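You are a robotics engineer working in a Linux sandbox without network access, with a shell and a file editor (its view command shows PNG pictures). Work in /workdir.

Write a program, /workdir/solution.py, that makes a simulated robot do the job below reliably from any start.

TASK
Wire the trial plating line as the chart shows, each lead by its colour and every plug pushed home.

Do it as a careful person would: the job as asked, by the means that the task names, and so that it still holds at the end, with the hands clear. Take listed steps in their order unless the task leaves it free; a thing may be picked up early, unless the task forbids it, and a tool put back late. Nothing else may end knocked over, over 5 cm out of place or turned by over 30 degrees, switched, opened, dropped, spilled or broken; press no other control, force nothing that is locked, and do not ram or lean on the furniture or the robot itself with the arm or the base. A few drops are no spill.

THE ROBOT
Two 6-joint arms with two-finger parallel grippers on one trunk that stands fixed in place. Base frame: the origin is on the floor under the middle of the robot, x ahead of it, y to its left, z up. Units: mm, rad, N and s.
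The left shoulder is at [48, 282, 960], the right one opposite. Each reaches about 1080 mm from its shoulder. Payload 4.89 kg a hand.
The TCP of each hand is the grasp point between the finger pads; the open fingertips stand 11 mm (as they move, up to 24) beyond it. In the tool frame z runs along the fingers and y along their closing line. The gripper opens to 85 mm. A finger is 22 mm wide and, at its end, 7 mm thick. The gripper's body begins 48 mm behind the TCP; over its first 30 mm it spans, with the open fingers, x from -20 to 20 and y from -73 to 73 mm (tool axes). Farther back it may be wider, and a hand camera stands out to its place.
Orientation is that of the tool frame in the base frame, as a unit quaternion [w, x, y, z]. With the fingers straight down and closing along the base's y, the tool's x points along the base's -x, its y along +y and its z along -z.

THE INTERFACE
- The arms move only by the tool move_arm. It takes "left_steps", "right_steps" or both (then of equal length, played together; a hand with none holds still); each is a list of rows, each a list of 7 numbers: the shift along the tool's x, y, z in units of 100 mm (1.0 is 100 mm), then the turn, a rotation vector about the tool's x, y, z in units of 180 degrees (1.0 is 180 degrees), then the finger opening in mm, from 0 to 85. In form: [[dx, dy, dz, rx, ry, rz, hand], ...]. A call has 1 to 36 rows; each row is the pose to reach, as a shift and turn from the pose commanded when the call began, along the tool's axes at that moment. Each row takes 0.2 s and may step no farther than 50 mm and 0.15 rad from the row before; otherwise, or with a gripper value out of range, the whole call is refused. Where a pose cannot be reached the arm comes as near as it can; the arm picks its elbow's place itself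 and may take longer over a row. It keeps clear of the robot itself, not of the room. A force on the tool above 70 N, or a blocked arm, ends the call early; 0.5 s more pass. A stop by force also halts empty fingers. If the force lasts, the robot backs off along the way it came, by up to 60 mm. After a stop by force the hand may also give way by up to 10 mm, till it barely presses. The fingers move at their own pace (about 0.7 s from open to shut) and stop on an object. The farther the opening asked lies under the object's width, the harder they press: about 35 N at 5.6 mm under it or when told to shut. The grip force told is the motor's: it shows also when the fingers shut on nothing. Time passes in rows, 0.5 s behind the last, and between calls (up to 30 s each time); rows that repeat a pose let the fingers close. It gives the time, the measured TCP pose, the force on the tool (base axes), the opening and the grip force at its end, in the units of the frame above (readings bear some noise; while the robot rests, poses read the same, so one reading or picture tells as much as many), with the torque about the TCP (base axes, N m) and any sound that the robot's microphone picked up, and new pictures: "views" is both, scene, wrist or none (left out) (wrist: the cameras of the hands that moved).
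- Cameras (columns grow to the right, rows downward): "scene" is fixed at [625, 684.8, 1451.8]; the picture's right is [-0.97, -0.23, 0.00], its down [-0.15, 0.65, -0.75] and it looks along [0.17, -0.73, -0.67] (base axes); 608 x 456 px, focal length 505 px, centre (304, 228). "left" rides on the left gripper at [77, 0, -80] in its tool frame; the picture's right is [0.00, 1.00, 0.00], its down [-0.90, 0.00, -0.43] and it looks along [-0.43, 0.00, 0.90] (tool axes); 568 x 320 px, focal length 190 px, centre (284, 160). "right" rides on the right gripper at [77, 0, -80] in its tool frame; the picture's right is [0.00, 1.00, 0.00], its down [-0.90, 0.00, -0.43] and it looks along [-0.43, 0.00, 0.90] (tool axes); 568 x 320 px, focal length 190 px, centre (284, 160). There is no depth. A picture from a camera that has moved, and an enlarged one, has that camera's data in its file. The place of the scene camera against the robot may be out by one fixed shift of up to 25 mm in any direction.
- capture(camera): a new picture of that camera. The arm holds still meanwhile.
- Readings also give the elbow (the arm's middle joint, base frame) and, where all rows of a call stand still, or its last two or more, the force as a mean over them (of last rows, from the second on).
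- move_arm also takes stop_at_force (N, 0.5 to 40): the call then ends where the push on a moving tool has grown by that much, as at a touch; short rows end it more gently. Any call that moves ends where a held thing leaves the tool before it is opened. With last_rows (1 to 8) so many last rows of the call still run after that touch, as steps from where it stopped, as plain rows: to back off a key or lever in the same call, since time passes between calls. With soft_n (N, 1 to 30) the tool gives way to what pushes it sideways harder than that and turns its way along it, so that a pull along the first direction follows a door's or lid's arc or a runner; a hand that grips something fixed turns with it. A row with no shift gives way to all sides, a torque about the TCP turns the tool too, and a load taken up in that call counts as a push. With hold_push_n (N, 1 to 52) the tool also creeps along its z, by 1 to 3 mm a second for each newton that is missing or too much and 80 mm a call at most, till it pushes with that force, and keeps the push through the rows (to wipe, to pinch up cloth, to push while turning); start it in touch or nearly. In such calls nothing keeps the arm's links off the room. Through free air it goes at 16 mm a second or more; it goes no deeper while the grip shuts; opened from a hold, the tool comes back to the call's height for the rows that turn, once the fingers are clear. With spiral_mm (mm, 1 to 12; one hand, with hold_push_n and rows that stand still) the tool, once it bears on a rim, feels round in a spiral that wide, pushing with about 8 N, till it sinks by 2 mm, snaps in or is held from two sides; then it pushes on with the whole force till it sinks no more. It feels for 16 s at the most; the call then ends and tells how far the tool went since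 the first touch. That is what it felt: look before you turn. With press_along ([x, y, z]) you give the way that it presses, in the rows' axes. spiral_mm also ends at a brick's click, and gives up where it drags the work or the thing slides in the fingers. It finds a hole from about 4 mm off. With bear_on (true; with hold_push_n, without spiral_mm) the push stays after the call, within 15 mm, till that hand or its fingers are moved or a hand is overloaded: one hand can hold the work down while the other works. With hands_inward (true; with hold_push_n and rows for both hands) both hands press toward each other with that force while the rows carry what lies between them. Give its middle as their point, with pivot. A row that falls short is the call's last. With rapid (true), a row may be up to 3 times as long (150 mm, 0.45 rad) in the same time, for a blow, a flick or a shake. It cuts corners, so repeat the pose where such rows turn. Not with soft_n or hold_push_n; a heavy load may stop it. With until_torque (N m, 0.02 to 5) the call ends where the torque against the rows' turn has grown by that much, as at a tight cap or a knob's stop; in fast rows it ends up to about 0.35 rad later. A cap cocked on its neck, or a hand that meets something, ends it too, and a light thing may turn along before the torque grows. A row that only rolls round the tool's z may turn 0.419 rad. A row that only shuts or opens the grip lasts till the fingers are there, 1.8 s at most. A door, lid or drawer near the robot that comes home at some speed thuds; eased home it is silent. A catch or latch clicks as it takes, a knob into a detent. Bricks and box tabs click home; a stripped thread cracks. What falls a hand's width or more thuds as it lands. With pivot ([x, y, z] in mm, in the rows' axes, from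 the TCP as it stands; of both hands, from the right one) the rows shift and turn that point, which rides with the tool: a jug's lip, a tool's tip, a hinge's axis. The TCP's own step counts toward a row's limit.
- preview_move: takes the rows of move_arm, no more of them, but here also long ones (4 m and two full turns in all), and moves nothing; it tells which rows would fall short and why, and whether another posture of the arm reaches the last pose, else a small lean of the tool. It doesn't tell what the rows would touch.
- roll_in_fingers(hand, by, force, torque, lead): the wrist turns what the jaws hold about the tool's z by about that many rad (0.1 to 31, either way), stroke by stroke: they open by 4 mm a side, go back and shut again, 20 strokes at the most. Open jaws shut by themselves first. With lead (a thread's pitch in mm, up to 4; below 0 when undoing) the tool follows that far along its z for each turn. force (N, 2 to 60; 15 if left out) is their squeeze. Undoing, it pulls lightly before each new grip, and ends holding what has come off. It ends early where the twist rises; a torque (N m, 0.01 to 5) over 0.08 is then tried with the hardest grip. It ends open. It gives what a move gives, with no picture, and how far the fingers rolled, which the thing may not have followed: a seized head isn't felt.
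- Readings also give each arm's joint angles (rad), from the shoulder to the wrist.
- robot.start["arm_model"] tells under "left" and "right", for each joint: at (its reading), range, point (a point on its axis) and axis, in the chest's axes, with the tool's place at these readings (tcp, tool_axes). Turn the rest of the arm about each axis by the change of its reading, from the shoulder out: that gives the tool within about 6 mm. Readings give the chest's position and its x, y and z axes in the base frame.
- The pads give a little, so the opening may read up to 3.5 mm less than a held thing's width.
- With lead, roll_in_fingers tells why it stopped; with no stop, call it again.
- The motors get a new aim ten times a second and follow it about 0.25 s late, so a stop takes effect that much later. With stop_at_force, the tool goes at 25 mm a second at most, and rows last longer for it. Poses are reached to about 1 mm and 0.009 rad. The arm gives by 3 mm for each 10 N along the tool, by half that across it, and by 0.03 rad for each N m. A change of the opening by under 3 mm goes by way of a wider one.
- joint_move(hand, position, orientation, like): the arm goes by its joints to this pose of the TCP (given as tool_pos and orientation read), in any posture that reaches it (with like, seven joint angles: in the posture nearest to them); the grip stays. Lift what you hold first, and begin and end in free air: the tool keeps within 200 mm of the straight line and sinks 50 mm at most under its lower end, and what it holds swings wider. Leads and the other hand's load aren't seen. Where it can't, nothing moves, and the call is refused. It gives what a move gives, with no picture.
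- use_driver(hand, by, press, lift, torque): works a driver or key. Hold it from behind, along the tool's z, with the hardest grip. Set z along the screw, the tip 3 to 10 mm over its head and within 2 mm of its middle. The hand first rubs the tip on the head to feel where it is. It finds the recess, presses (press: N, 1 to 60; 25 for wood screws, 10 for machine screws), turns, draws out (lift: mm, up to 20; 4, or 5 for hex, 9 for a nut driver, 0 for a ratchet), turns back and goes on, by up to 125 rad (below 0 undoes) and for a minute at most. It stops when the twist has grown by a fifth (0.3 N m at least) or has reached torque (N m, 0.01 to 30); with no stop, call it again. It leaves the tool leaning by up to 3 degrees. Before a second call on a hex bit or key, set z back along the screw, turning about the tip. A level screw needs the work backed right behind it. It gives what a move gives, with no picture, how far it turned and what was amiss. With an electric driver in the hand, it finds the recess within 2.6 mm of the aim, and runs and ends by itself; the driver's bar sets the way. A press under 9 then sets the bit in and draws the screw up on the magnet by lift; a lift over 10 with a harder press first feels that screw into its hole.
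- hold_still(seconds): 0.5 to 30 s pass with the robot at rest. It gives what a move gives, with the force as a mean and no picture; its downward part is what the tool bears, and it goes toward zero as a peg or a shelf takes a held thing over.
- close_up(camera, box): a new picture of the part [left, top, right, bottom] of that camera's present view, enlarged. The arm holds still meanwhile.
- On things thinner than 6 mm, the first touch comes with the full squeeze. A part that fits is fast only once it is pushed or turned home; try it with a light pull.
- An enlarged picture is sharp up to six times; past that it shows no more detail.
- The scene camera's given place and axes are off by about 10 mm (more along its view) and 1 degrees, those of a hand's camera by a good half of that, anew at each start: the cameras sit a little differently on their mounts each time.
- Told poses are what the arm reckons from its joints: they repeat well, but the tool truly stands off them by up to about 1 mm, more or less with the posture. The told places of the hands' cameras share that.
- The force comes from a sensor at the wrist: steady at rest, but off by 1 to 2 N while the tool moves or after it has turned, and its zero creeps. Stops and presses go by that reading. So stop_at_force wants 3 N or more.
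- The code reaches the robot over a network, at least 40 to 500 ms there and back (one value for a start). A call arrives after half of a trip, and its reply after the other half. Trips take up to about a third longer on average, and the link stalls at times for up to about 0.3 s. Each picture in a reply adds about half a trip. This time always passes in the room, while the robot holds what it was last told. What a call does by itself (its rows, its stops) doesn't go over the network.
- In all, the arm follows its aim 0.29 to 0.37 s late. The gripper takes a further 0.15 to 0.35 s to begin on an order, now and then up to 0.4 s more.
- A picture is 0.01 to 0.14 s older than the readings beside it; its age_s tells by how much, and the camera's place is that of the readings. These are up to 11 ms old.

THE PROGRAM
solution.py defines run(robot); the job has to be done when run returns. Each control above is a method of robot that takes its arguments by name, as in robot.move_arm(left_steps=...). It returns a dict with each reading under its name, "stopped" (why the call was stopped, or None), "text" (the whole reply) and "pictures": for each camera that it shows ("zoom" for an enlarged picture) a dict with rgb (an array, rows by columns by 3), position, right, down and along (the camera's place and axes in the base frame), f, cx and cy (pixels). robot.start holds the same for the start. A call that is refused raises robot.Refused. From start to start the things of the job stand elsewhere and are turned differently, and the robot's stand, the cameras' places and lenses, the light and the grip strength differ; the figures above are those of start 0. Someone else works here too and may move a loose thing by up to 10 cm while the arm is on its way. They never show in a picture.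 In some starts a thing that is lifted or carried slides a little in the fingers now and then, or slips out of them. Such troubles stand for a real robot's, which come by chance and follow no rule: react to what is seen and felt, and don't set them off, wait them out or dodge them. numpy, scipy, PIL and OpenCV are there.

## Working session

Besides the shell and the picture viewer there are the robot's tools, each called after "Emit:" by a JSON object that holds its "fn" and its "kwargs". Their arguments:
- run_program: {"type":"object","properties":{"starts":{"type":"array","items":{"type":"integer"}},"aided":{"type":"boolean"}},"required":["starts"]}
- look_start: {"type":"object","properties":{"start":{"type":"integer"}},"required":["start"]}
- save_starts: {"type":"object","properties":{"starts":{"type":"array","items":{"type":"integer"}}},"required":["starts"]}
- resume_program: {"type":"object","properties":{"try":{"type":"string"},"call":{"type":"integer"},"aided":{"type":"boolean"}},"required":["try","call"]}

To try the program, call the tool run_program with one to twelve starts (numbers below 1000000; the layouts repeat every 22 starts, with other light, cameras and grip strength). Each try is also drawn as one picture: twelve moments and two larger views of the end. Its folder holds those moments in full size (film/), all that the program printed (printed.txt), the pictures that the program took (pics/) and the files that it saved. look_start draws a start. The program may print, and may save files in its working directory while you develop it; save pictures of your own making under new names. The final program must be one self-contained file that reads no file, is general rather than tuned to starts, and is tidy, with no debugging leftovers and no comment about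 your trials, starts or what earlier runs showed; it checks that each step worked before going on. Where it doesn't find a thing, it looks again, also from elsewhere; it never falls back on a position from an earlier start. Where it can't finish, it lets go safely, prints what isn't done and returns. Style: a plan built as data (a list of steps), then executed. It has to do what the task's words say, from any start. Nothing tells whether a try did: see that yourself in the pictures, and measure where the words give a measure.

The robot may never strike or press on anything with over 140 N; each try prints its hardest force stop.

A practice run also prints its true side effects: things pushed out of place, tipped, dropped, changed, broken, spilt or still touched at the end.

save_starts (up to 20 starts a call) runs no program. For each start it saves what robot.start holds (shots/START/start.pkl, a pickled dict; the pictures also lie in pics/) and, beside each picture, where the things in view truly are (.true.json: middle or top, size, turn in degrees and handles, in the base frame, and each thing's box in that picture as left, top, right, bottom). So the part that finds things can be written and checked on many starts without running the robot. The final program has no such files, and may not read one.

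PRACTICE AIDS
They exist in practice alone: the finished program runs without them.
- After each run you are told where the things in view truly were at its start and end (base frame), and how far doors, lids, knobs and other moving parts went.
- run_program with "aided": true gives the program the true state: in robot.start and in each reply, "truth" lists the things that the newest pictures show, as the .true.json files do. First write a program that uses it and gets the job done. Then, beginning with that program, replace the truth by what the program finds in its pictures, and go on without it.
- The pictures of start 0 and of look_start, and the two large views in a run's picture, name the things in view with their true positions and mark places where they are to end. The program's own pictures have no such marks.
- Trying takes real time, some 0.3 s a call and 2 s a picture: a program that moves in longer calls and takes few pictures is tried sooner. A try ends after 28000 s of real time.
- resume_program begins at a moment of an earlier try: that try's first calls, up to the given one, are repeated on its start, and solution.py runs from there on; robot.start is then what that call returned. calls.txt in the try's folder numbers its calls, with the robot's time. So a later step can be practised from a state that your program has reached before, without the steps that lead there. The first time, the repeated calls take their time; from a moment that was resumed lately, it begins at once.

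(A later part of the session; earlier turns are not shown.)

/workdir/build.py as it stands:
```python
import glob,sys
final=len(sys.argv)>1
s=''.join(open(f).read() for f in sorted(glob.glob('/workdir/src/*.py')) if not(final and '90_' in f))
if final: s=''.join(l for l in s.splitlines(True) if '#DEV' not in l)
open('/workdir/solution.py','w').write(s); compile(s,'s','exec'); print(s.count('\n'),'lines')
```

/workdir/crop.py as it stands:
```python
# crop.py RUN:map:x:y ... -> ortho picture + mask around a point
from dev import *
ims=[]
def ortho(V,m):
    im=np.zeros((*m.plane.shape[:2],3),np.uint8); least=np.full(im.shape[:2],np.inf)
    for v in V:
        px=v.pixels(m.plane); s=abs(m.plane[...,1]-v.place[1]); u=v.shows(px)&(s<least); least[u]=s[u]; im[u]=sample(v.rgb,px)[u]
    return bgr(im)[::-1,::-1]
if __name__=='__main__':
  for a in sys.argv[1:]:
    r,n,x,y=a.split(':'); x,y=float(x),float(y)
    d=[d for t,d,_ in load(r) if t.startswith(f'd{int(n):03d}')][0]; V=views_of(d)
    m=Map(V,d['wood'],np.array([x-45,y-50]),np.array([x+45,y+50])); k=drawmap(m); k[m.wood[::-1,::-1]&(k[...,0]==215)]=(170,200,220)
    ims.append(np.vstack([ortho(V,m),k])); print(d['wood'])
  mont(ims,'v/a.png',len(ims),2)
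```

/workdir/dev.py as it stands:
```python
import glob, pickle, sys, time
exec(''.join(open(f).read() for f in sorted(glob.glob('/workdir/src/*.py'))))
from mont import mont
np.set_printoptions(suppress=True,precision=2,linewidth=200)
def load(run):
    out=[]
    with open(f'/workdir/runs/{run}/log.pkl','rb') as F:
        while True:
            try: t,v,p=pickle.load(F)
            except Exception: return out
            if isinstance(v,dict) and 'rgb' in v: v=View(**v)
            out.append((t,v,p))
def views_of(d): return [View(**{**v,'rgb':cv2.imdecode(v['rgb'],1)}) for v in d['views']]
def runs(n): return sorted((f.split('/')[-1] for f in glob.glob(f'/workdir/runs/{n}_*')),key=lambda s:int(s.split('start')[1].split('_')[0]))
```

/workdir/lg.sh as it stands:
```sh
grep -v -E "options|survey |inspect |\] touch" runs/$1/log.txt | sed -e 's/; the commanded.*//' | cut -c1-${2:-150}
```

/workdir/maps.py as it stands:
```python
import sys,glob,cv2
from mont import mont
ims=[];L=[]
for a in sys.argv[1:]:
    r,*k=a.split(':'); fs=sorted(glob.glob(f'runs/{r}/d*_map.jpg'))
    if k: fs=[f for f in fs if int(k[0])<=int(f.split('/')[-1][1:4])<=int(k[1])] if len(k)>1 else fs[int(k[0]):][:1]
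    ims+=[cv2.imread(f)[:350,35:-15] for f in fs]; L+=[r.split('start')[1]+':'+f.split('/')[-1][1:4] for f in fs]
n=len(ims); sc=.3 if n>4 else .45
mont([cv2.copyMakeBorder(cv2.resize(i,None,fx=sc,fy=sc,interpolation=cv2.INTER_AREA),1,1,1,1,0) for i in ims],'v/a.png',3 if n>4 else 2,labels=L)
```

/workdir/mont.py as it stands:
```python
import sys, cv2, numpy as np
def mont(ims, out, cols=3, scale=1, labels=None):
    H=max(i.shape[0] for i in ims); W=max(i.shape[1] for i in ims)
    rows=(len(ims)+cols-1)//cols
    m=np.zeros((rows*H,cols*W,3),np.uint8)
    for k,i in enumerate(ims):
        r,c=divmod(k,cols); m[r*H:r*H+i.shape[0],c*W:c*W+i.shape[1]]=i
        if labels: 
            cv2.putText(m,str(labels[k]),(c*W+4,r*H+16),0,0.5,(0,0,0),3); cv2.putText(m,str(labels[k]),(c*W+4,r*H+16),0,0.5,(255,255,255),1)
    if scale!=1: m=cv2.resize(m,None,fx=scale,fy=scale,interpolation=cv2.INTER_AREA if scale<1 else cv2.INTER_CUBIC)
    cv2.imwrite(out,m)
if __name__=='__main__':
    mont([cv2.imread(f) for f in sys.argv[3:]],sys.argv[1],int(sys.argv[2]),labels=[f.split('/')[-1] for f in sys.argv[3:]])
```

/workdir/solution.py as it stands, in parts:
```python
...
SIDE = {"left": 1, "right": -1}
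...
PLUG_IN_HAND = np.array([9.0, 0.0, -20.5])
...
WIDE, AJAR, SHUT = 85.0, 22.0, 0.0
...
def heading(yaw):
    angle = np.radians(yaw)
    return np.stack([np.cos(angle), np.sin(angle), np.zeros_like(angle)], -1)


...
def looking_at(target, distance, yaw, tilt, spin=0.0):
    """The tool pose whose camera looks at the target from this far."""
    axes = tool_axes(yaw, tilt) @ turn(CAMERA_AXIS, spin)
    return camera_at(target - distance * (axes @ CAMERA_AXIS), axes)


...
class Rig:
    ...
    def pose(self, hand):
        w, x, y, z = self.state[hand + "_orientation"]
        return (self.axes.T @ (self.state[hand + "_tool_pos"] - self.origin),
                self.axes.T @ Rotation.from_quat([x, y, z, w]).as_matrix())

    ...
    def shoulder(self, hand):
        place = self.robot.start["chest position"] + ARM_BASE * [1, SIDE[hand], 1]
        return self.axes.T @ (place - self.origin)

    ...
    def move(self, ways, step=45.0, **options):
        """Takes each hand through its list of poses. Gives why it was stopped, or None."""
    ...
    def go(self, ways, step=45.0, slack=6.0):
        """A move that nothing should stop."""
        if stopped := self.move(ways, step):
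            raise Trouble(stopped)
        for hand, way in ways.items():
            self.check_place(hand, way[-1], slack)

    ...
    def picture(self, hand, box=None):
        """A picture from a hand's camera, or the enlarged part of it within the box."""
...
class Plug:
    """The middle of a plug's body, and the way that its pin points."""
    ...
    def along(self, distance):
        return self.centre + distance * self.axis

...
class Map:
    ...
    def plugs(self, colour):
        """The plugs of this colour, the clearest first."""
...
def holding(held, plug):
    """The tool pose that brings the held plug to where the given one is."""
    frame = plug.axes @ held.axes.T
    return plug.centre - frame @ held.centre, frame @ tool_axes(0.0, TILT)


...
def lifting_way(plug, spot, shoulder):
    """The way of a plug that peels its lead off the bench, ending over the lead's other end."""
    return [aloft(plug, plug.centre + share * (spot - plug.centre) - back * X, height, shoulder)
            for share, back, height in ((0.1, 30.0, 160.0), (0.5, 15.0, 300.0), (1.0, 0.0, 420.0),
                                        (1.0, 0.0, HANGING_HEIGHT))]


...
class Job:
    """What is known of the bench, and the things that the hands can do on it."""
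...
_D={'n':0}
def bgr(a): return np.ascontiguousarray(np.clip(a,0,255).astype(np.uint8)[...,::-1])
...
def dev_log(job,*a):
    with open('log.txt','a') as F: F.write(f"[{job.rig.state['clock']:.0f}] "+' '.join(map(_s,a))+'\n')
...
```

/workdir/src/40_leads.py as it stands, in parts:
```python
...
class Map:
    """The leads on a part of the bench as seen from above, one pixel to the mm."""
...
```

Emit:
{"fn": "run_program", "kwargs": {"starts": [117,225,228,229,230,231,234,235,236,238,239,241]}}

```text
start 117: the program ran to its end; ended at 1022 s after 403 calls; force stops 0; side effects: none; picture: runs/018_start117/film.png
truly, at the start (base frame, mm): red lead middle [645.0, -244.0, 744.0]; red plug middle [702.0, -129.0, 746.0], turned -58.0 degrees; red plug middle [792.0, -212.0, 747.0], turned -55.0 degrees; yellow lead middle [711.0, -89.0, 743.0]; yellow plug middle [831.0, -17.0, 746.0], turned -85.0 degrees; yellow plug middle [842.0, -136.0, 746.0], turned -85.0 degrees; blue lead middle [656.0, -269.0, 743.0]; blue plug middle [794.0, -268.0, 747.0], turned -117.0 degrees; blue plug middle [745.0, -376.0, 746.0], turned -115.0 degrees; green lead middle [670.0, 178.0, 743.0]; green plug middle [808.0, 195.0, 746.0], turned -109.0 degrees; green plug middle [769.0, 81.0, 747.0], turned -109.0 degrees; black lead middle [730.0, 45.0, 743.0]; black plug middle [830.0, 142.0, 746.0], turned -71.0 degrees; black plug middle [868.0, 28.0, 746.0], turned -71.0 degrees
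truly, at the end (base frame, mm): red lead middle [789.0, 91.0, 771.0]; red plug middle [893.0, -55.0, 785.0], turned -90.0 degrees; red plug middle [893.0, 227.0, 785.0], turned 90.0 degrees; yellow lead middle [772.0, 205.0, 762.0]; yellow plug middle [893.0, 283.0, 785.0], turned -90.0 degrees; yellow plug middle [893.0, 133.0, 785.0], turned -90.0 degrees; blue lead middle [797.0, -91.0, 772.0]; blue plug middle [893.0, -242.0, 785.0], turned 90.0 degrees; blue plug middle [893.0, 67.0, 785.0], turned -90.0 degrees; green lead middle [770.0, -353.0, 761.0]; green plug middle [893.0, -308.0, 785.0], turned -90.0 degrees; green plug middle [893.0, -407.0, 785.0], turned -90.0 degrees; black lead middle [809.0, -300.0, 776.0]; black plug middle [893.0, -473.0, 785.0], turned 90.0 degrees; black plug middle [893.0, -125.0, 785.0], turned 90.0 degrees
The chart, from left to right: yellow, red, yellow, blue, red, black, blue, green, green, black
All ten plugs are home.

start 225: the program ran to its end; ended at 1055 s after 402 calls; force stops 0; side effects: black lead a on the floor; black lead b on the floor; picture: runs/018_start225/film.png
truly, at the start (base frame, mm): red lead middle [649.0, -252.0, 743.0]; red plug middle [753.0, -160.0, 746.0], turned -74.0 degrees; red plug middle [786.0, -275.0, 746.0], turned -74.0 degrees; yellow lead middle [632.0, -56.0, 742.0]; yellow plug middle [749.0, 18.0, 746.0], turned -83.0 degrees; yellow plug middle [763.0, -101.0, 746.0], turned -83.0 degrees; blue lead middle [715.0, -503.0, 743.0]; blue plug middle [848.0, -460.0, 746.0], turned -98.0 degrees; blue plug middle [831.0, -579.0, 746.0], turned -98.0 degrees; green lead middle [710.0, 174.0, 743.0]; green plug middle [787.0, 290.0, 746.0], turned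 -59.0 degrees; green plug middle [848.0, 186.0, 746.0], turned -59.0 degrees; black lead middle [748.0, -57.0, 744.0]; black plug middle [877.0, 2.0, 746.0], turned -95.0 degrees; black plug middle [867.0, -118.0, 746.0], turned -95.0 degrees
truly, at the end (base frame, mm): red lead middle [791.0, 41.0, 766.0]; red plug middle [893.0, -105.0, 785.0], turned -90.0 degrees; red plug middle [893.0, 177.0, 785.0], turned 90.0 degrees; yellow lead middle [772.0, 155.0, 772.0]; yellow plug middle [893.0, 83.0, 785.0], turned 90.0 degrees; yellow plug middle [893.0, 233.0, 785.0], turned -90.0 degrees; blue lead middle [797.0, -141.0, 775.0]; blue plug middle [893.0, -292.0, 785.0], turned 90.0 degrees; blue plug middle [893.0, 17.0, 785.0], turned -90.0 degrees; green lead middle [771.0, -401.0, 777.0]; green plug middle [893.0, -358.0, 785.0], turned 90.0 degrees; green plug middle [893.0, -457.0, 785.0], turned -90.0 degrees; black lead middle [563.0, 443.0, 3.0]; black plug middle [576.0, 317.0, 7.0], turned 166.0 degrees
truly, parts that move: top parts cabinet drawer slides from 0 (shut) to 365 (open) mm: 0 at the start, 0 to 0 on the way, 0 at the end
The chart, from left to right: yellow, red, yellow, blue, red, black, blue, green, green, black
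Not done: black plug in socket 6 from the left; black plug in socket 10 from the left

start 228: the program ran to its end; ended at 1082 s after 468 calls; force stops 0; side effects: none; picture: runs/018_start228/film.png
truly, at the start (base frame, mm): red lead middle [693.0, -113.0, 743.0]; red plug middle [770.0, 3.0, 747.0], turned -59.0 degrees; red plug middle [832.0, -100.0, 746.0], turned -59.0 degrees; yellow lead middle [735.0, 26.0, 743.0]; yellow plug middle [862.0, 82.0, 746.0], turned -92.0 degrees; yellow plug middle [858.0, -38.0, 746.0], turned -92.0 degrees; blue lead middle [638.0, -258.0, 743.0]; blue plug middle [777.0, -258.0, 746.0], turned -116.0 degrees; blue plug middle [725.0, -366.0, 746.0], turned -116.0 degrees; green lead middle [754.0, 292.0, 744.0]; green plug middle [847.0, 395.0, 746.0], turned -67.0 degrees; green plug middle [894.0, 284.0, 746.0], turned -67.0 degrees; black lead middle [688.0, 231.0, 743.0]; black plug middle [788.0, 327.0, 746.0], turned -72.0 degrees; black plug middle [826.0, 213.0, 746.0], turned -72.0 degrees
truly, at the end (base frame, mm): red lead middle [790.0, 188.0, 761.0]; red plug middle [893.0, 327.0, 785.0], turned -90.0 degrees; red plug middle [893.0, 45.0, 785.0], turned -90.0 degrees; yellow lead middle [773.0, 304.0, 774.0]; yellow plug middle [893.0, 233.0, 785.0], turned 90.0 degrees; yellow plug middle [893.0, 383.0, 785.0], turned -90.0 degrees; blue lead middle [798.0, 11.0, 762.0]; blue plug middle [893.0, 167.0, 785.0], turned -90.0 degrees; blue plug middle [893.0, -142.0, 785.0], turned -90.0 degrees; green lead middle [770.0, -253.0, 762.0]; green plug middle [893.0, -208.0, 785.0], turned -90.0 degrees; green plug middle [893.0, -307.0, 785.0], turned -90.0 degrees; black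 lead middle [812.0, -200.0, 780.0]; black plug middle [893.0, -25.0, 785.0], turned 90.0 degrees; black plug middle [893.0, -373.0, 785.0], turned -90.0 degrees
truly, parts that move: top parts cabinet drawer slides from 0 (shut) to 365 (open) mm: 0 at the start, 0 to 0 on the way, 0 at the end
The chart, from left to right: yellow, red, yellow, blue, red, black, blue, green, green, black
All ten plugs are home.

start 229: the program ran to its end; ended at 1282 s after 460 calls; force stops 0; side effects: none; picture: runs/018_start229/film.png
truly, at the start (base frame, mm): red lead middle [656.0, -252.0, 744.0]; red plug middle [766.0, -160.0, 746.0], turned -76.0 degrees; red plug middle [786.0, -274.0, 746.0], turned -70.0 degrees; yellow lead middle [732.0, 106.0, 744.0]; yellow plug middle [869.0, 123.0, 746.0], turned -108.0 degrees; yellow plug middle [833.0, 9.0, 746.0], turned -108.0 degrees; blue lead middle [683.0, -375.0, 744.0]; blue plug middle [822.0, -354.0, 746.0], turned -103.0 degrees; blue plug middle [786.0, -464.0, 746.0], turned -106.0 degrees; green lead middle [752.0, 370.0, 743.0]; green plug middle [891.0, 376.0, 746.0], turned -113.0 degrees; green plug middle [844.0, 266.0, 746.0], turned -113.0 degrees; black lead middle [687.0, 211.0, 743.0]; black plug middle [829.0, 201.0, 746.0], turned -119.0 degrees; black plug middle [764.0, 99.0, 746.0], turned -119.0 degrees
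truly, at the end (base frame, mm): red lead middle [789.0, 138.0, 764.0]; red plug middle [893.0, 277.0, 785.0], turned -90.0 degrees; red plug middle [893.0, -5.0, 785.0], turned -90.0 degrees; yellow lead middle [772.0, 255.0, 772.0]; yellow plug middle [893.0, 183.0, 785.0], turned 90.0 degrees; yellow plug middle [893.0, 333.0, 785.0], turned -90.0 degrees; blue lead middle [797.0, -35.0, 767.0]; blue plug middle [893.0, -192.0, 785.0], turned -90.0 degrees; blue plug middle [893.0, 117.0, 785.0], turned 90.0 degrees; green lead middle [771.0, -304.0, 777.0]; green plug middle [893.0, -357.0, 785.0], turned 90.0 degrees; green plug middle [893.0, -258.0, 785.0], turned -90.0 degrees; black lead middle [814.0, -249.0, 763.0]; black plug middle [893.0, -75.0, 785.0], turned -90.0 degrees; black plug middle [893.0, -423.0, 785.0], turned -90.0 degrees
truly, parts that move: top parts cabinet drawer slides from 0 (shut) to 365 (open) mm: 0 at the start, 0 to 0 on the way, 0 at the end
The chart, from left to right: yellow, red, yellow, blue, red, black, blue, green, green, black
All ten plugs are home.

start 230: the program ran to its end; ended at 1122 s after 433 calls; force stops 0; side effects: none; picture: runs/018_start230/film.png
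truly, at the start (base frame, mm): red lead middle [625.0, -162.0, 742.0]; red plug middle [734.0, -76.0, 746.0], turned -77.0 degrees; red plug middle [760.0, -192.0, 746.0], turned -77.0 degrees; yellow lead middle [638.0, 85.0, 743.0]; yellow plug middle [768.0, 129.0, 746.0], turned -99.0 degrees; yellow plug middle [757.0, 10.0, 746.0], turned -97.0 degrees; blue lead middle [617.0, -413.0, 742.0]; blue plug middle [699.0, -301.0, 746.0], turned -61.0 degrees; blue plug middle [756.0, -405.0, 746.0], turned -61.0 degrees; green lead middle [715.0, 305.0, 743.0]; green plug middle [845.0, 353.0, 746.0], turned -95.0 degrees; green plug middle [834.0, 233.0, 746.0], turned -95.0 degrees; black lead middle [699.0, 144.0, 743.0]; black plug middle [829.0, 195.0, 746.0], turned -94.0 degrees; black plug middle [820.0, 76.0, 746.0], turned -94.0 degrees
truly, at the end (base frame, mm): red lead middle [790.0, 135.0, 766.0]; red plug middle [893.0, -5.0, 785.0], turned 90.0 degrees; red plug middle [893.0, 277.0, 785.0], turned 90.0 degrees; yellow lead middle [772.0, 254.0, 773.0]; yellow plug middle [893.0, 183.0, 785.0], turned 90.0 degrees; yellow plug middle [893.0, 333.0, 785.0], turned -90.0 degrees; blue lead middle [796.0, -34.0, 775.0]; blue plug middle [893.0, -192.0, 785.0], turned -90.0 degrees; blue plug middle [893.0, 117.0, 785.0], turned 90.0 degrees; green lead middle [770.0, -303.0, 762.0]; green plug middle [893.0, -258.0, 785.0], turned -90.0 degrees; green plug middle [893.0, -357.0, 785.0], turned -90.0 degrees; black lead middle [814.0, -249.0, 762.0]; black plug middle [893.0, -75.0, 785.0], turned -90.0 degrees; black plug middle [893.0, -423.0, 785.0], turned -90.0 degrees
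The chart, from left to right: yellow, red, yellow, blue, red, black, blue, green, green, black
All ten plugs are home.

start 231: the program ran to its end; ended at 889 s after 403 calls; force stops 0; side effects: none; picture: runs/018_start231/film.png
truly, at the start (base frame, mm): red lead middle [615.0, -117.0, 741.0]; red plug middle [749.0, -75.0, 746.0], turned -90.0 degrees; red plug middle [732.0, -181.0, 746.0], turned -97.0 degrees; yellow lead middle [672.0, 12.0, 743.0]; yellow plug middle [767.0, 113.0, 747.0], turned -68.0 degrees; yellow plug middle [811.0, 1.0, 746.0], turned -72.0 degrees; blue lead middle [726.0, -254.0, 743.0]; blue plug middle [856.0, -205.0, 746.0], turned -95.0 degrees; blue plug middle [845.0, -325.0, 746.0], turned -95.0 degrees; green lead middle [668.0, 359.0, 743.0]; green plug middle [803.0, 325.0, 746.0], turned -130.0 degrees; green plug middle [726.0, 232.0, 746.0], turned -130.0 degrees; black lead middle [721.0, 150.0, 743.0]; black plug middle [844.0, 214.0, 746.0], turned -88.0 degrees; black plug middle [848.0, 93.0, 746.0], turned -88.0 degrees
truly, at the end (base frame, mm): red lead middle [791.0, 132.0, 764.0]; red plug middle [893.0, -5.0, 785.0], turned 90.0 degrees; red plug middle [893.0, 277.0, 785.0], turned -90.0 degrees; yellow lead middle [772.0, 255.0, 772.0]; yellow plug middle [893.0, 183.0, 785.0], turned 90.0 degrees; yellow plug middle [893.0, 333.0, 785.0], turned -90.0 degrees; blue lead middle [797.0, -39.0, 763.0]; blue plug middle [893.0, 117.0, 785.0], turned -90.0 degrees; blue plug middle [893.0, -192.0, 785.0], turned -90.0 degrees; green lead middle [772.0, -303.0, 779.0]; green plug middle [893.0, -357.0, 785.0], turned 90.0 degrees; green plug middle [893.0, -258.0, 785.0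], turned -90.0 degrees; black lead middle [813.0, -249.0, 773.0]; black plug middle [893.0, -423.0, 785.0], turned 90.0 degrees; black plug middle [893.0, -75.0, 785.0], turned -90.0 degrees
The chart, from left to right: yellow, red, yellow, blue, red, black, blue, green, green, black
All ten plugs are home.

start 234: the program ran to its end; ended at 925 s after 404 calls; force stops 0; side effects: none; picture: runs/018_start234/film.png
truly, at the start (base frame, mm): red lead middle [604.0, -205.0, 742.0]; red plug middle [719.0, -128.0, 746.0], turned -82.0 degrees; red plug middle [737.0, -246.0, 746.0], turned -86.0 degrees; yellow lead middle [777.0, 57.0, 743.0]; yellow plug middle [916.0, 59.0, 746.0], turned -115.0 degrees; yellow plug middle [865.0, -51.0, 746.0], turned -114.0 degrees; blue lead middle [643.0, -239.0, 743.0]; blue plug middle [776.0, -198.0, 746.0], turned -98.0 degrees; blue plug middle [758.0, -316.0, 746.0], turned -99.0 degrees; green lead middle [766.0, 410.0, 743.0]; green plug middle [905.0, 401.0, 746.0], turned -119.0 degrees; green plug middle [846.0, 296.0, 746.0], turned -119.0 degrees; black lead middle [699.0, 123.0, 744.0]; black plug middle [816.0, 202.0, 746.0], turned -81.0 degrees; black plug middle [830.0, 84.0, 747.0], turned -80.0 degrees
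truly, at the end (base frame, mm): red lead middle [790.0, 139.0, 761.0]; red plug middle [893.0, 277.0, 785.0], turned -90.0 degrees; red plug middle [893.0, -5.0, 785.0], turned -90.0 degrees; yellow lead middle [772.0, 254.0, 772.0]; yellow plug middle [893.0, 183.0, 785.0], turned 90.0 degrees; yellow plug middle [893.0, 333.0, 785.0], turned -90.0 degrees; blue lead middle [798.0, -38.0, 762.0]; blue plug middle [893.0, 117.0, 785.0], turned -90.0 degrees; blue plug middle [893.0, -192.0, 785.0], turned -90.0 degrees; green lead middle [771.0, -298.0, 776.0]; green plug middle [893.0, -357.0, 785.0], turned 90.0 degrees; green plug middle [893.0, -258.0, 785.0], turned -90.0 degrees; black lead middle [813.0, -250.0, 786.0]; black plug middle [893.0, -423.0, 785.0], turned 90.0 degrees; black plug middle [893.0, -75.0, 785.0], turned -90.0 degrees
truly, parts that move: top parts cabinet drawer slides from 0 (shut) to 365 (open) mm: 0 at the start, 0 to 0 on the way, 0 at the end
The chart, from left to right: yellow, red, yellow, blue, red, black, blue, green, green, black
All ten plugs are home.

start 235: the program ran to its end; ended at 1109 s after 431 calls; force stops 0; side effects: none; picture: runs/018_start235/film.png
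truly, at the start (base frame, mm): red lead middle [722.0, -76.0, 744.0]; red plug middle [853.0, -29.0, 747.0], turned -94.0 degrees; red plug middle [841.0, -149.0, 746.0], turned -96.0 degrees; yellow lead middle [619.0, 3.0, 741.0]; yellow plug middle [748.0, 51.0, 747.0], turned -98.0 degrees; yellow plug middle [740.0, -68.0, 747.0], turned -94.0 degrees; blue lead middle [624.0, -349.0, 742.0]; blue plug middle [760.0, -323.0, 746.0], turned -104.0 degrees; blue plug middle [730.0, -438.0, 746.0], turned -104.0 degrees; green lead middle [781.0, 227.0, 743.0]; green plug middle [912.0, 228.0, 746.0], turned -109.0 degrees; green plug middle [873.0, 114.0, 746.0], turned -109.0 degrees; black lead middle [725.0, 17.0, 744.0]; black plug middle [800.0, 135.0, 746.0], turned -58.0 degrees; black plug middle [863.0, 32.0, 746.0], turned -58.0 degrees
truly, at the end (base frame, mm): red lead middle [789.0, 138.0, 771.0]; red plug middle [893.0, -5.0, 785.0], turned 90.0 degrees; red plug middle [893.0, 277.0, 785.0], turned 90.0 degrees; yellow lead middle [772.0, 258.0, 765.0]; yellow plug middle [893.0, 183.0, 785.0], turned -90.0 degrees; yellow plug middle [893.0, 333.0, 785.0], turned 90.0 degrees; blue lead middle [797.0, -39.0, 764.0]; blue plug middle [893.0, 117.0, 785.0], turned -90.0 degrees; blue plug middle [893.0, -192.0, 785.0], turned -90.0 degrees; green lead middle [773.0, -283.0, 762.0]; green plug middle [893.0, -258.0, 785.0], turned -90.0 degrees; green plug middle [893.0, -357.0, 785.0], turned -90.0 degrees; black lead middle [812.0, -250.0, 778.0]; black plug middle [893.0, -75.0, 785.0], turned 90.0 degrees; black plug middle [893.0, -423.0, 785.0], turned -90.0 degrees
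truly, parts that move: top parts cabinet drawer slides from 0 (shut) to 365 (open) mm: 0 at the start, 0 to 0 on the way, 0 at the end
The chart, from left to right: yellow, red, yellow, blue, red, black, blue, green, green, black
All ten plugs are home.

start 236: the program ran to its end; ended at 863 s after 374 calls; force stops 0; side effects: none; picture: runs/018_start236/film.png
truly, at the start (base frame, mm): red lead middle [607.0, -90.0, 740.0]; red plug middle [743.0, -85.0, 746.0], turned -107.0 degrees; red plug middle [710.0, -174.0, 746.0], turned -110.0 degrees; yellow lead middle [634.0, 29.0, 743.0]; yellow plug middle [743.0, 117.0, 746.0], turned -74.0 degrees; yellow plug middle [768.0, 3.0, 746.0], turned -77.0 degrees; blue lead middle [661.0, -428.0, 743.0]; blue plug middle [739.0, -313.0, 746.0], turned -59.0 degrees; blue plug middle [800.0, -416.0, 746.0], turned -59.0 degrees; green lead middle [618.0, 172.0, 742.0]; green plug middle [709.0, 277.0, 746.0], turned -67.0 degrees; green plug middle [757.0, 168.0, 746.0], turned -67.0 degrees; black lead middle [730.0, 30.0, 743.0]; black plug middle [845.0, 108.0, 746.0], turned -82.0 degrees; black plug middle [862.0, -11.0, 746.0], turned -81.0 degrees
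truly, at the end (base frame, mm): red lead middle [791.0, 132.0, 764.0]; red plug middle [893.0, -5.0, 785.0], turned 90.0 degrees; red plug middle [893.0, 277.0, 785.0], turned -90.0 degrees; yellow lead middle [772.0, 255.0, 763.0]; yellow plug middle [893.0, 333.0, 785.0], turned -90.0 degrees; yellow plug middle [893.0, 183.0, 785.0], turned -90.0 degrees; blue lead middle [797.0, -39.0, 766.0]; blue plug middle [893.0, -192.0, 785.0], turned 90.0 degrees; blue plug middle [893.0, 117.0, 785.0], turned 90.0 degrees; green lead middle [771.0, -303.0, 760.0]; green plug middle [893.0, -258.0, 785.0], turned -90.0 degrees; green plug middle [893.0, -357.0, 785.0], turned -90.0 degrees; black lead middle [809.0, -247.0, 773.0]; black plug middle [893.0, -75.0, 785.0], turned -90.0 degrees; black plug middle [893.0, -423.0, 785.0], turned -91.0 degrees
truly, parts that move: top parts cabinet drawer slides from 0 (shut) to 365 (open) mm: 0 at the start, 0 to 0 on the way, 0 at the end
The chart, from left to right: yellow, red, yellow, blue, red, black, blue, green, green, black
All ten plugs are home.

start 238: the program ran to its end; ended at 1036 s after 460 calls; force stops 0; side effects: none; picture: runs/018_start238/film.png
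truly, at the start (base frame, mm): red lead middle [683.0, -71.0, 743.0]; red plug middle [820.0, -28.0, 746.0], turned -97.0 degrees; red plug middle [795.0, -145.0, 746.0], turned -95.0 degrees; yellow lead middle [625.0, -37.0, 743.0]; yellow plug middle [761.0, 21.0, 746.0], turned -87.0 degrees; yellow plug middle [740.0, -91.0, 746.0], turned -86.0 degrees; blue lead middle [617.0, -335.0, 741.0]; blue plug middle [750.0, -297.0, 746.0], turned -100.0 degrees; blue plug middle [731.0, -414.0, 746.0], turned -100.0 degrees; green lead middle [789.0, 419.0, 743.0]; green plug middle [927.0, 403.0, 746.0], turned -122.0 degrees; green plug middle [863.0, 302.0, 746.0], turned -122.0 degrees; black lead middle [685.0, 219.0, 743.0]; black plug middle [824.0, 209.0, 746.0], turned -120.0 degrees; black plug middle [764.0, 105.0, 746.0], turned -120.0 degrees
truly, at the end (base frame, mm): red lead middle [790.0, 138.0, 761.0]; red plug middle [893.0, 277.0, 785.0], turned -90.0 degrees; red plug middle [893.0, -5.0, 785.0], turned -90.0 degrees; yellow lead middle [772.0, 255.0, 774.0]; yellow plug middle [893.0, 183.0, 785.0], turned 90.0 degrees; yellow plug middle [893.0, 333.0, 785.0], turned -90.0 degrees; blue lead middle [798.0, -39.0, 764.0]; blue plug middle [893.0, -192.0, 785.0], turned 90.0 degrees; blue plug middle [893.0, 117.0, 785.0], turned 90.0 degrees; green lead middle [771.0, -301.0, 777.0]; green plug middle [893.0, -258.0, 785.0], turned 90.0 degrees; green plug middle [893.0, -357.0, 785.0], turned -90.0 degrees; black lead middle [813.0, -249.0, 789.0]; black plug middle [893.0, -423.0, 785.0], turned 90.0 degrees; black plug middle [893.0, -75.0, 785.0], turned -90.0 degrees
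truly, parts that move: top parts cabinet drawer slides from 0 (shut) to 365 (open) mm: 0 at the start, 0 to 0 on the way, 0 at the end
The chart, from left to right: yellow, red, yellow, blue, red, black, blue, green, green, black
All ten plugs are home.

start 239: the program ran to its end; ended at 1047 s after 457 calls; force stops 0; side effects: none; picture: runs/018_start239/film.png
truly, at the start (base frame, mm): red lead middle [685.0, -117.0, 743.0]; red plug middle [795.0, -32.0, 746.0], turned -78.0 degrees; red plug middle [820.0, -149.0, 746.0], turned -78.0 degrees; yellow lead middle [719.0, 104.0, 744.0]; yellow plug middle [867.0, 129.0, 746.0], turned -104.0 degrees; yellow plug middle [813.0, 19.0, 746.0], turned -99.0 degrees; blue lead middle [692.0, -441.0, 743.0]; blue plug middle [781.0, -335.0, 746.0], turned -65.0 degrees; blue plug middle [831.0, -444.0, 746.0], turned -65.0 degrees; green lead middle [669.0, 195.0, 744.0]; green plug middle [799.0, 245.0, 746.0], turned -95.0 degrees; green plug middle [789.0, 126.0, 746.0], turned -94.0 degrees; black lead middle [712.0, 127.0, 743.0]; black plug middle [842.0, 174.0, 746.0], turned -95.0 degrees; black plug middle [832.0, 54.0, 746.0], turned -100.0 degrees
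truly, at the end (base frame, mm): red lead middle [790.0, 137.0, 762.0]; red plug middle [893.0, 277.0, 785.0], turned -90.0 degrees; red plug middle [893.0, -5.0, 785.0], turned -90.0 degrees; yellow lead middle [773.0, 247.0, 772.0]; yellow plug middle [893.0, 183.0, 785.0], turned 90.0 degrees; yellow plug middle [893.0, 333.0, 785.0], turned -90.0 degrees; blue lead middle [798.0, -34.0, 771.0]; blue plug middle [893.0, -192.0, 785.0], turned -90.0 degrees; blue plug middle [893.0, 117.0, 785.0], turned 90.0 degrees; green lead middle [803.0, -328.0, 770.0]; green plug middle [893.0, -258.0, 785.0], turned 90.0 degrees; green plug middle [893.0, -357.0, 785.0], turned -90.0 degrees; black lead middle [809.0, -252.0, 786.0]; black plug middle [893.0, -423.0, 785.0], turned 90.0 degrees; black plug middle [893.0, -75.0, 785.0], turned -90.0 degrees
truly, parts that move: top parts cabinet drawer slides from 0 (shut) to 365 (open) mm: 0 at the start, 0 to 0 on the way, 0 at the end
The chart, from left to right: yellow, red, yellow, blue, red, black, blue, green, green, black
All ten plugs are home.

start 241: the program ran to its end; ended at 954 s after 428 calls; force stops 0; side effects: none; picture: runs/018_start241/film.png
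truly, at the start (base frame, mm): red lead middle [590.0, -173.0, 738.0]; red plug middle [719.0, -124.0, 746.0], turned -94.0 degrees; red plug middle [710.0, -242.0, 746.0], turned -94.0 degrees; yellow lead middle [638.0, -4.0, 743.0]; yellow plug middle [731.0, 100.0, 746.0], turned -68.0 degrees; yellow plug middle [776.0, -11.0, 746.0], turned -67.0 degrees; blue lead middle [633.0, -388.0, 742.0]; blue plug middle [738.0, -297.0, 746.0], turned -75.0 degrees; blue plug middle [770.0, -412.0, 746.0], turned -75.0 degrees; green lead middle [717.0, 286.0, 743.0]; green plug middle [817.0, 382.0, 746.0], turned -72.0 degrees; green plug middle [855.0, 268.0, 746.0], turned -72.0 degrees; black lead middle [694.0, 64.0, 744.0]; black plug middle [787.0, 169.0, 746.0], turned -67.0 degrees; black plug middle [833.0, 58.0, 746.0], turned -67.0 degrees
truly, at the end (base frame, mm): red lead middle [790.0, 135.0, 762.0]; red plug middle [893.0, 277.0, 785.0], turned -90.0 degrees; red plug middle [893.0, -5.0, 785.0], turned -90.0 degrees; yellow lead middle [772.0, 261.0, 761.0]; yellow plug middle [893.0, 333.0, 785.0], turned -90.0 degrees; yellow plug middle [893.0, 183.0, 785.0], turned -90.0 degrees; blue lead middle [797.0, -39.0, 762.0]; blue plug middle [893.0, 117.0, 785.0], turned -90.0 degrees; blue plug middle [893.0, -192.0, 785.0], turned -90.0 degrees; green lead middle [771.0, -312.0, 776.0]; green plug middle [893.0, -357.0, 785.0], turned -90.0 degrees; green plug middle [893.0, -258.0, 785.0], turned 90.0 degrees; black lead middle [814.0, -248.0, 762.0]; black plug middle [893.0, -75.0, 785.0], turned -90.0 degrees; black plug middle [893.0, -423.0, 785.0], turned -90.0 degrees
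The chart, from left to right: yellow, red, yellow, blue, red, black, blue, green, green, black
All ten plugs are home.
```

```bash
cd /workdir && export OPENBLAS_NUM_THREADS=1; python3 st.py 018 | head -12; sh lg.sh 018_start225 110 | grep -E "black|REPLY|guard|hangs"; python3 maps.py 018_start225:1:22 018_start239:-1
```

```text
117  Gr> Kl> Yl1 Yl3 Rr5 Rl2 Br4 Br7 Gr8 Gr9 Kr'10 Kr6
225  Gl> Kl> Yl?> Rr5 Rl2 Br4 Br7 Yl1 Yl3 Gr'8 Gr9?
228  Rr> Gl'> Kl'> Yl'1 Yl3 Rl'2 Rl5 Br7 Bl4 Gl'> Gr8 Gr9 Kl'6 Kr10
229  Gl> Rl> Br> Yl> Kr10 Kr6 Br7 Bl4 Gr8 Gr9 Yl1 Yl3 Rl2 Rl5
230  Rr> Gl> Kr10 Kr6 Yl1 Yl3 Rr5 Rl2 Br7 Bl4 Gl> Gr''8 Gr9
231  Br> Kr6 Kr10 Gl> Gr8 Gr9 Yl1p Yl3 Rl2 Rl5 Br7 Bl4
234  Gl> Kl> Yl1 Yl3 Rl2 Rl5 Br7 Bl4 Gr'8 Gr9 Kl6 Kr10
235  Gl> Kl> Yl3 Yl1 Rl2 Rl5 Br7 Bl4 Gl> Gr8 Gr9 Kl6 Kr10
236  Br> Gr8 Gr9 Yl3 Yl1 Kr6 Kr10 Rl2 Rl5 Br7 Bl4
238  Gl> Kl> Br> Gl> Yl1 Yl3 Rl2 Rl5 Br7 Bl4 Gr'8 Gr9 Kl6 Kr'10
239  Gl> Kl> Yl1 Yl3 Kl> Rl2 Rl5 Br7 Bl4 Gl> Gr8 Gr9 Kl6 Kr10
241  Br> Kr6 Kr10 Gl> Rr> Gr9 Gr8 Yl1 Yl3 Rr5 Rl2 Br7 Bl4
[152] pick_up left <black [-33. 143.   6.] yaw -5.0 pitch 0.0>
[166]  fit d004_pick <black [-32.8 142.7   7.5] yaw -5.0 pitch 0.2> 0.67
[178] lift_lead left <black [-66.9   4.  571.7] yaw -35.8 pitch 60.0>
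[200] lay_lead left <black [-225.    92.     6.5] yaw -60.0 pitch 0.0>
[218] set_down left <black [-225.    92.     6.5] yaw -60.0 pitch 0.0>
[287]  REPLY ['heard: thud, thud'] 12.8 85.2
[868]  guard pose[-143.2  378.7  396.5] [ 0.1 -5.4 -2.7] 12.80 stopped in row 20 (right hand): the force on th
[1029]  REPLY ['left hand out of reach, approached as far as the arm can: row 7 (row 7: joint 3 at its end (1 
```

View /workdir/v/a.png

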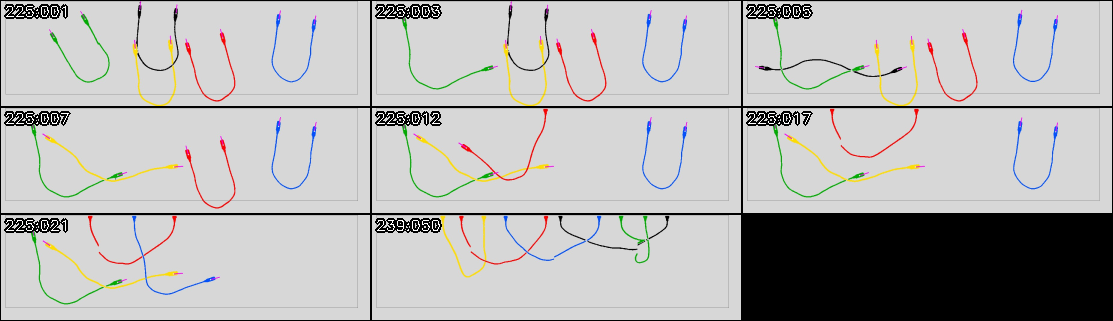

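```bash
cd /workdir && export OPENBLAS_NUM_THREADS=1 && awk '{t=substr($1,2)+0} t>=145 && t<=330' runs/018_start225/log.txt | cut -c1-110; ls runs/018_start225/film | tr '\n' ' '; awk '$2>255 && $2<310' runs/018_start225/calls.txt | tr '\n' ';'; python3 - <<'E'
from crop import *
d=[d for t,d,_ in load('018_start239') if 'map' in t][-1]; V=views_of(d)
m=Map(V,d['wood'],np.array([-200,-400]),np.array([0,-160]))
f=sorted(glob.glob('runs/018_start225/film/*'))
mont([cv2.resize(ortho([v for v in V if v.place[1]<-300],m),None,fx=2,fy=2),cv2.imread(f[3])],'v/a.png',2)
E
```

```text
[152] MAP d003_map [-310. -583.  590.] - - - - - - - - - -
[152] options black 97 120.54 set_down
[152] pick_up left <black [-33. 143.   6.] yaw -5.0 pitch 0.0>
[166]  fit d004_pick <black [-32.8 142.7   7.5] yaw -5.0 pitch 0.2> 0.67
[171] touch 0.11
[178] lift_lead left <black [-66.9   4.  571.7] yaw -35.8 pitch 60.0>
[200] lay_lead left <black [-225.    92.     6.5] yaw -60.0 pitch 0.0>
[218] set_down left <black [-225.    92.     6.5] yaw -60.0 pitch 0.0>
[230] survey 0
[240] MAP d005_map [-309. -583.  590.] - - - - - - - - - -
[240] options yellow 91 126.68 set_down
[240] pick_up left <yellow [-161.  158.    6.] yaw 5.0 pitch 0.0>
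[253]  fit d006_pick <yellow [-159.8  158.4    6.8] yaw 6.5 pitch 0.0> 0.81
[258] touch 0.11
[265] lift_lead left <yellow [-110.1   25.4  571.7] yaw -36.3 pitch 60.0>
[287]  REPLY ['heard: thud, thud'] 12.8 85.2
[287] lay_lead left <yellow [-104.   442.     6.5] yaw 60.0 pitch 0.0>
[305] set_down left <yellow [-104.   442.     6.5] yaw 60.0 pitch 0.0>
[318] survey 0
[327] MAP d007_map [-309. -584.  590.] - - - - - - - - - -
[327] options red 0 11.23 inspect
[327] pick_up right <red [-156.  -20.    6.] yaw 15.0 pitch 0.0>
00_0s.png 01_34s.png 02_62s.png 03_122s.png 04_153s.png 05_235s.png 06_305s.png 07_442s.png 08_566s.png 09_792s.png 10_934s.png 11_1055s.png 110 256.0 s move_arm;111 258.2 s move_arm;112 259.5 s move_arm;113 261.2 s move_arm;114 265.3 s move_arm;115 286.6 s move_arm;116 292.5 s move_arm;117 298.7 s move_arm;118 304.8 s move_arm;119 308.1 s move_arm;
```

View /workdir/v/a.png

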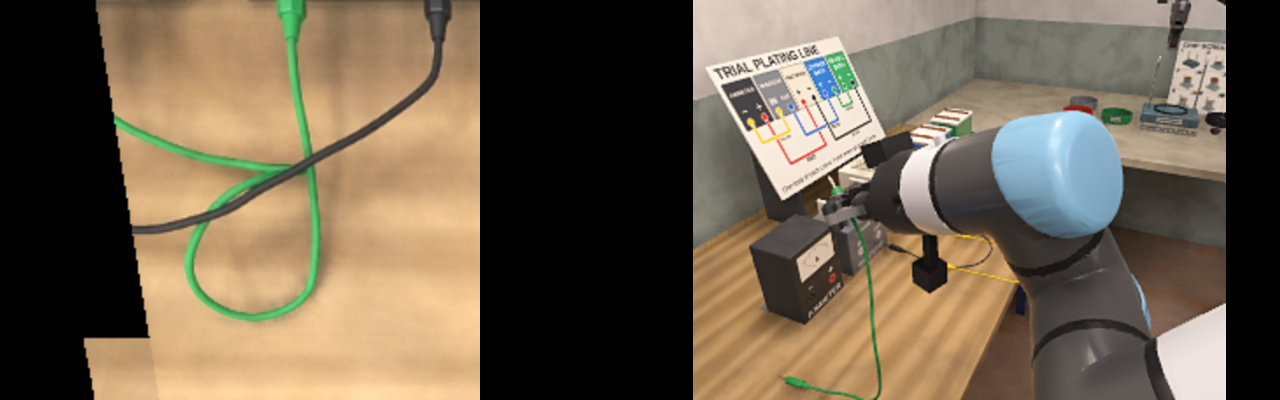

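```bash
cd /workdir && export OPENBLAS_NUM_THREADS=1 && python3 - <<'E'
from dev import *
import os
d=[d for t,d,_ in load('018_start225') if t.startswith('d005')][0]
m=Map(views_of(d),d['wood'],np.array([-390.,-640]),np.array([0.,640])); print([(p.centre,p.yaw) for p in m.plugs('yellow')])
far=[p for p in m.plugs('yellow') if p.centre[1]<100][0].along(15)
os.system('python3 build.py')
open('solution.py','a').write(f'''

def run(robot):
    robot.start['pictures']={{h:robot.capture(camera=h)['pictures'][h] for h in SIDE}}
    job=Job(robot); rig=job.rig; _D['drops']=9
    rig.origin=np.array({d['origin'].tolist()}); rig.axes=np.array({d['axes'].tolist()}); rig.opening['left']=SHUT
    held=Plug('yellow',PLUG_IN_HAND,X); plug=Plug('yellow',np.array([-161.,158,6]),heading(5.))
    rig.go({{'right':[looking_at(np.array([-260.,150,80]),420,90,45)]}},slack=np.inf)
    path=rig.path('left',[holding(held,p) for p in lifting_way(plug,np.array({far.tolist()}),rig.shoulder('left'))],20.)
    for k in range(0,len(path),3):
        rig.move({{'left':path[k:k+3]}},stop_at_force=6.)
        cv2.imwrite(f'r{{k:02d}}.png',bgr(rig.picture('right',(110,20,458,216)).rgb)[::-1,::-1])
        T=robot.capture(camera='right')['truth']
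        dev_log(job,k,rig.pose('left'),[(t['name'],np.array(t['centre'])-rig.origin) for t in T if t['name'].startswith('black')])
''')
E
```

```text
1705 lines
[(array([-161.,  158.,    6.]), np.float64(5.0)), (array([-148.,   41.,    6.]), np.float64(5.0))]
```

Emit:
{"fn": "resume_program", "kwargs": {"try": "018_start225", "call": 114, "aided": true}}

```text
start 225: the program ran to its end; ended at 314 s after 30 calls; force stops 0; side effects: black lead a on the floor; black lead b on the floor; yellow lead a is still touched; picture: runs/019_start225/film.png
truly, at the start (base frame, mm): red lead middle [649.0, -252.0, 743.0]; red plug middle [753.0, -160.0, 746.0], turned -74.0 degrees; red plug middle [786.0, -275.0, 746.0], turned -74.0 degrees; yellow lead middle [632.0, -56.0, 742.0]; yellow plug middle [749.0, 18.0, 746.0], turned -83.0 degrees; yellow plug middle [763.0, -101.0, 746.0], turned -83.0 degrees; blue lead middle [715.0, -503.0, 743.0]; blue plug middle [848.0, -460.0, 746.0], turned -98.0 degrees; blue plug middle [831.0, -579.0, 746.0], turned -98.0 degrees; green lead middle [710.0, 174.0, 743.0]; green plug middle [787.0, 290.0, 746.0], turned -59.0 degrees; green plug middle [848.0, 186.0, 746.0], turned -59.0 degrees; black lead middle [748.0, -57.0, 744.0]; black plug middle [877.0, 2.0, 746.0], turned -95.0 degrees; black plug middle [867.0, -118.0, 746.0], turned -95.0 degrees
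truly, at the end (base frame, mm): red lead middle [649.0, -252.0, 743.0]; red plug middle [753.0, -160.0, 746.0], turned -74.0 degrees; red plug middle [786.0, -275.0, 746.0], turned -74.0 degrees; yellow lead middle [776.0, -92.0, 1086.0]; yellow plug middle [796.0, -116.0, 1315.0], turned -123.0 degrees; yellow plug middle [768.0, -103.0, 852.0], turned 59.0 degrees; blue lead middle [715.0, -503.0, 743.0]; blue plug middle [848.0, -460.0, 746.0], turned -98.0 degrees; blue plug middle [831.0, -579.0, 746.0], turned -98.0 degrees; green lead middle [674.0, 260.0, 744.0]; green plug middle [682.0, 70.0, 747.0], turned 18.0 degrees; green plug middle [838.0, 356.0, 747.0], turned 102.0 degrees; black lead middle [468.0, 437.0, 3.0]; black plug middle [551.0, 338.0, 7.0], turned -167.0 degrees
```

```bash
cd /workdir && export OPENBLAS_NUM_THREADS=1 && python3 build.py >/dev/null; sed -e "s/array//g; s/'//g; s/black //g; s/  */ /g" runs/019_start225/log.txt | cut -c1-170; python3 - <<'E'
import cv2,glob
from mont import mont
f=sorted(glob.glob('runs/019_start225/r*.png'))[1:10]
mont([cv2.imread(x) for x in f],'v/a.png',3,0.62,labels=[x[-7:-4] for x in f])
E
```

```text
[274] 0 pose[-182.1 149.3 150.1] [(lead, ([-222.9, 312.9, 9.9])), (plug, ([-313.9, 110.9, 13.9])), (plug, ([-224.9, 535.9, 7.9]))]
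[279] 3 pose[-172.1 139. 201.4] [(lead, ([-329.9, 495.9, -168.1])), (plug, ([-326.9, 536.9, -398.1])), (plug, ([-272.9, 409.9, 13.9]))]
[284] REPLY [heard: thud, thud] 12.8 85.2
[284] 6 pose[-163.6 120.7 255.3] [(lead, ([-437.9, 576.9, -736.1])), (plug, ([-354.9, 477.9, -732.1])), (plug, ([-419.9, 450.9, -732.1]))]
[288] 9 pose[-155.9 102.9 308.3] [(lead, ([-437.9, 576.9, -736.1])), (plug, ([-354.9, 477.9, -732.1])), (plug, ([-419.9, 450.9, -732.1]))]
[293] 12 pose[-146. 80.1 358.9] [(lead, ([-437.9, 576.9, -736.1])), (plug, ([-354.9, 477.9, -732.1])), (plug, ([-419.9, 450.9, -732.1]))]
[298] 15 pose[-135.1 55.3 410.5] [(lead, ([-437.9, 576.9, -736.1])), (plug, ([-354.9, 477.9, -732.1])), (plug, ([-419.9, 450.9, -732.1]))]
[303] 18 pose[-128.1 38.8 463.3] [(lead, ([-437.9, 576.9, -736.1])), (plug, ([-354.9, 477.9, -732.1])), (plug, ([-419.9, 450.9, -732.1]))]
[308] 21 pose[-127.4 38.2 517.6] [(lead, ([-437.9, 576.9, -736.1])), (plug, ([-354.9, 477.9, -732.1])), (plug, ([-419.9, 450.9, -732.1]))]
[313] 24 pose[-129.2 38.8 574.7] [(lead, ([-437.9, 576.9, -736.1])), (plug, ([-354.9, 477.9, -732.1])), (plug, ([-419.9, 450.9, -732.1]))]
```

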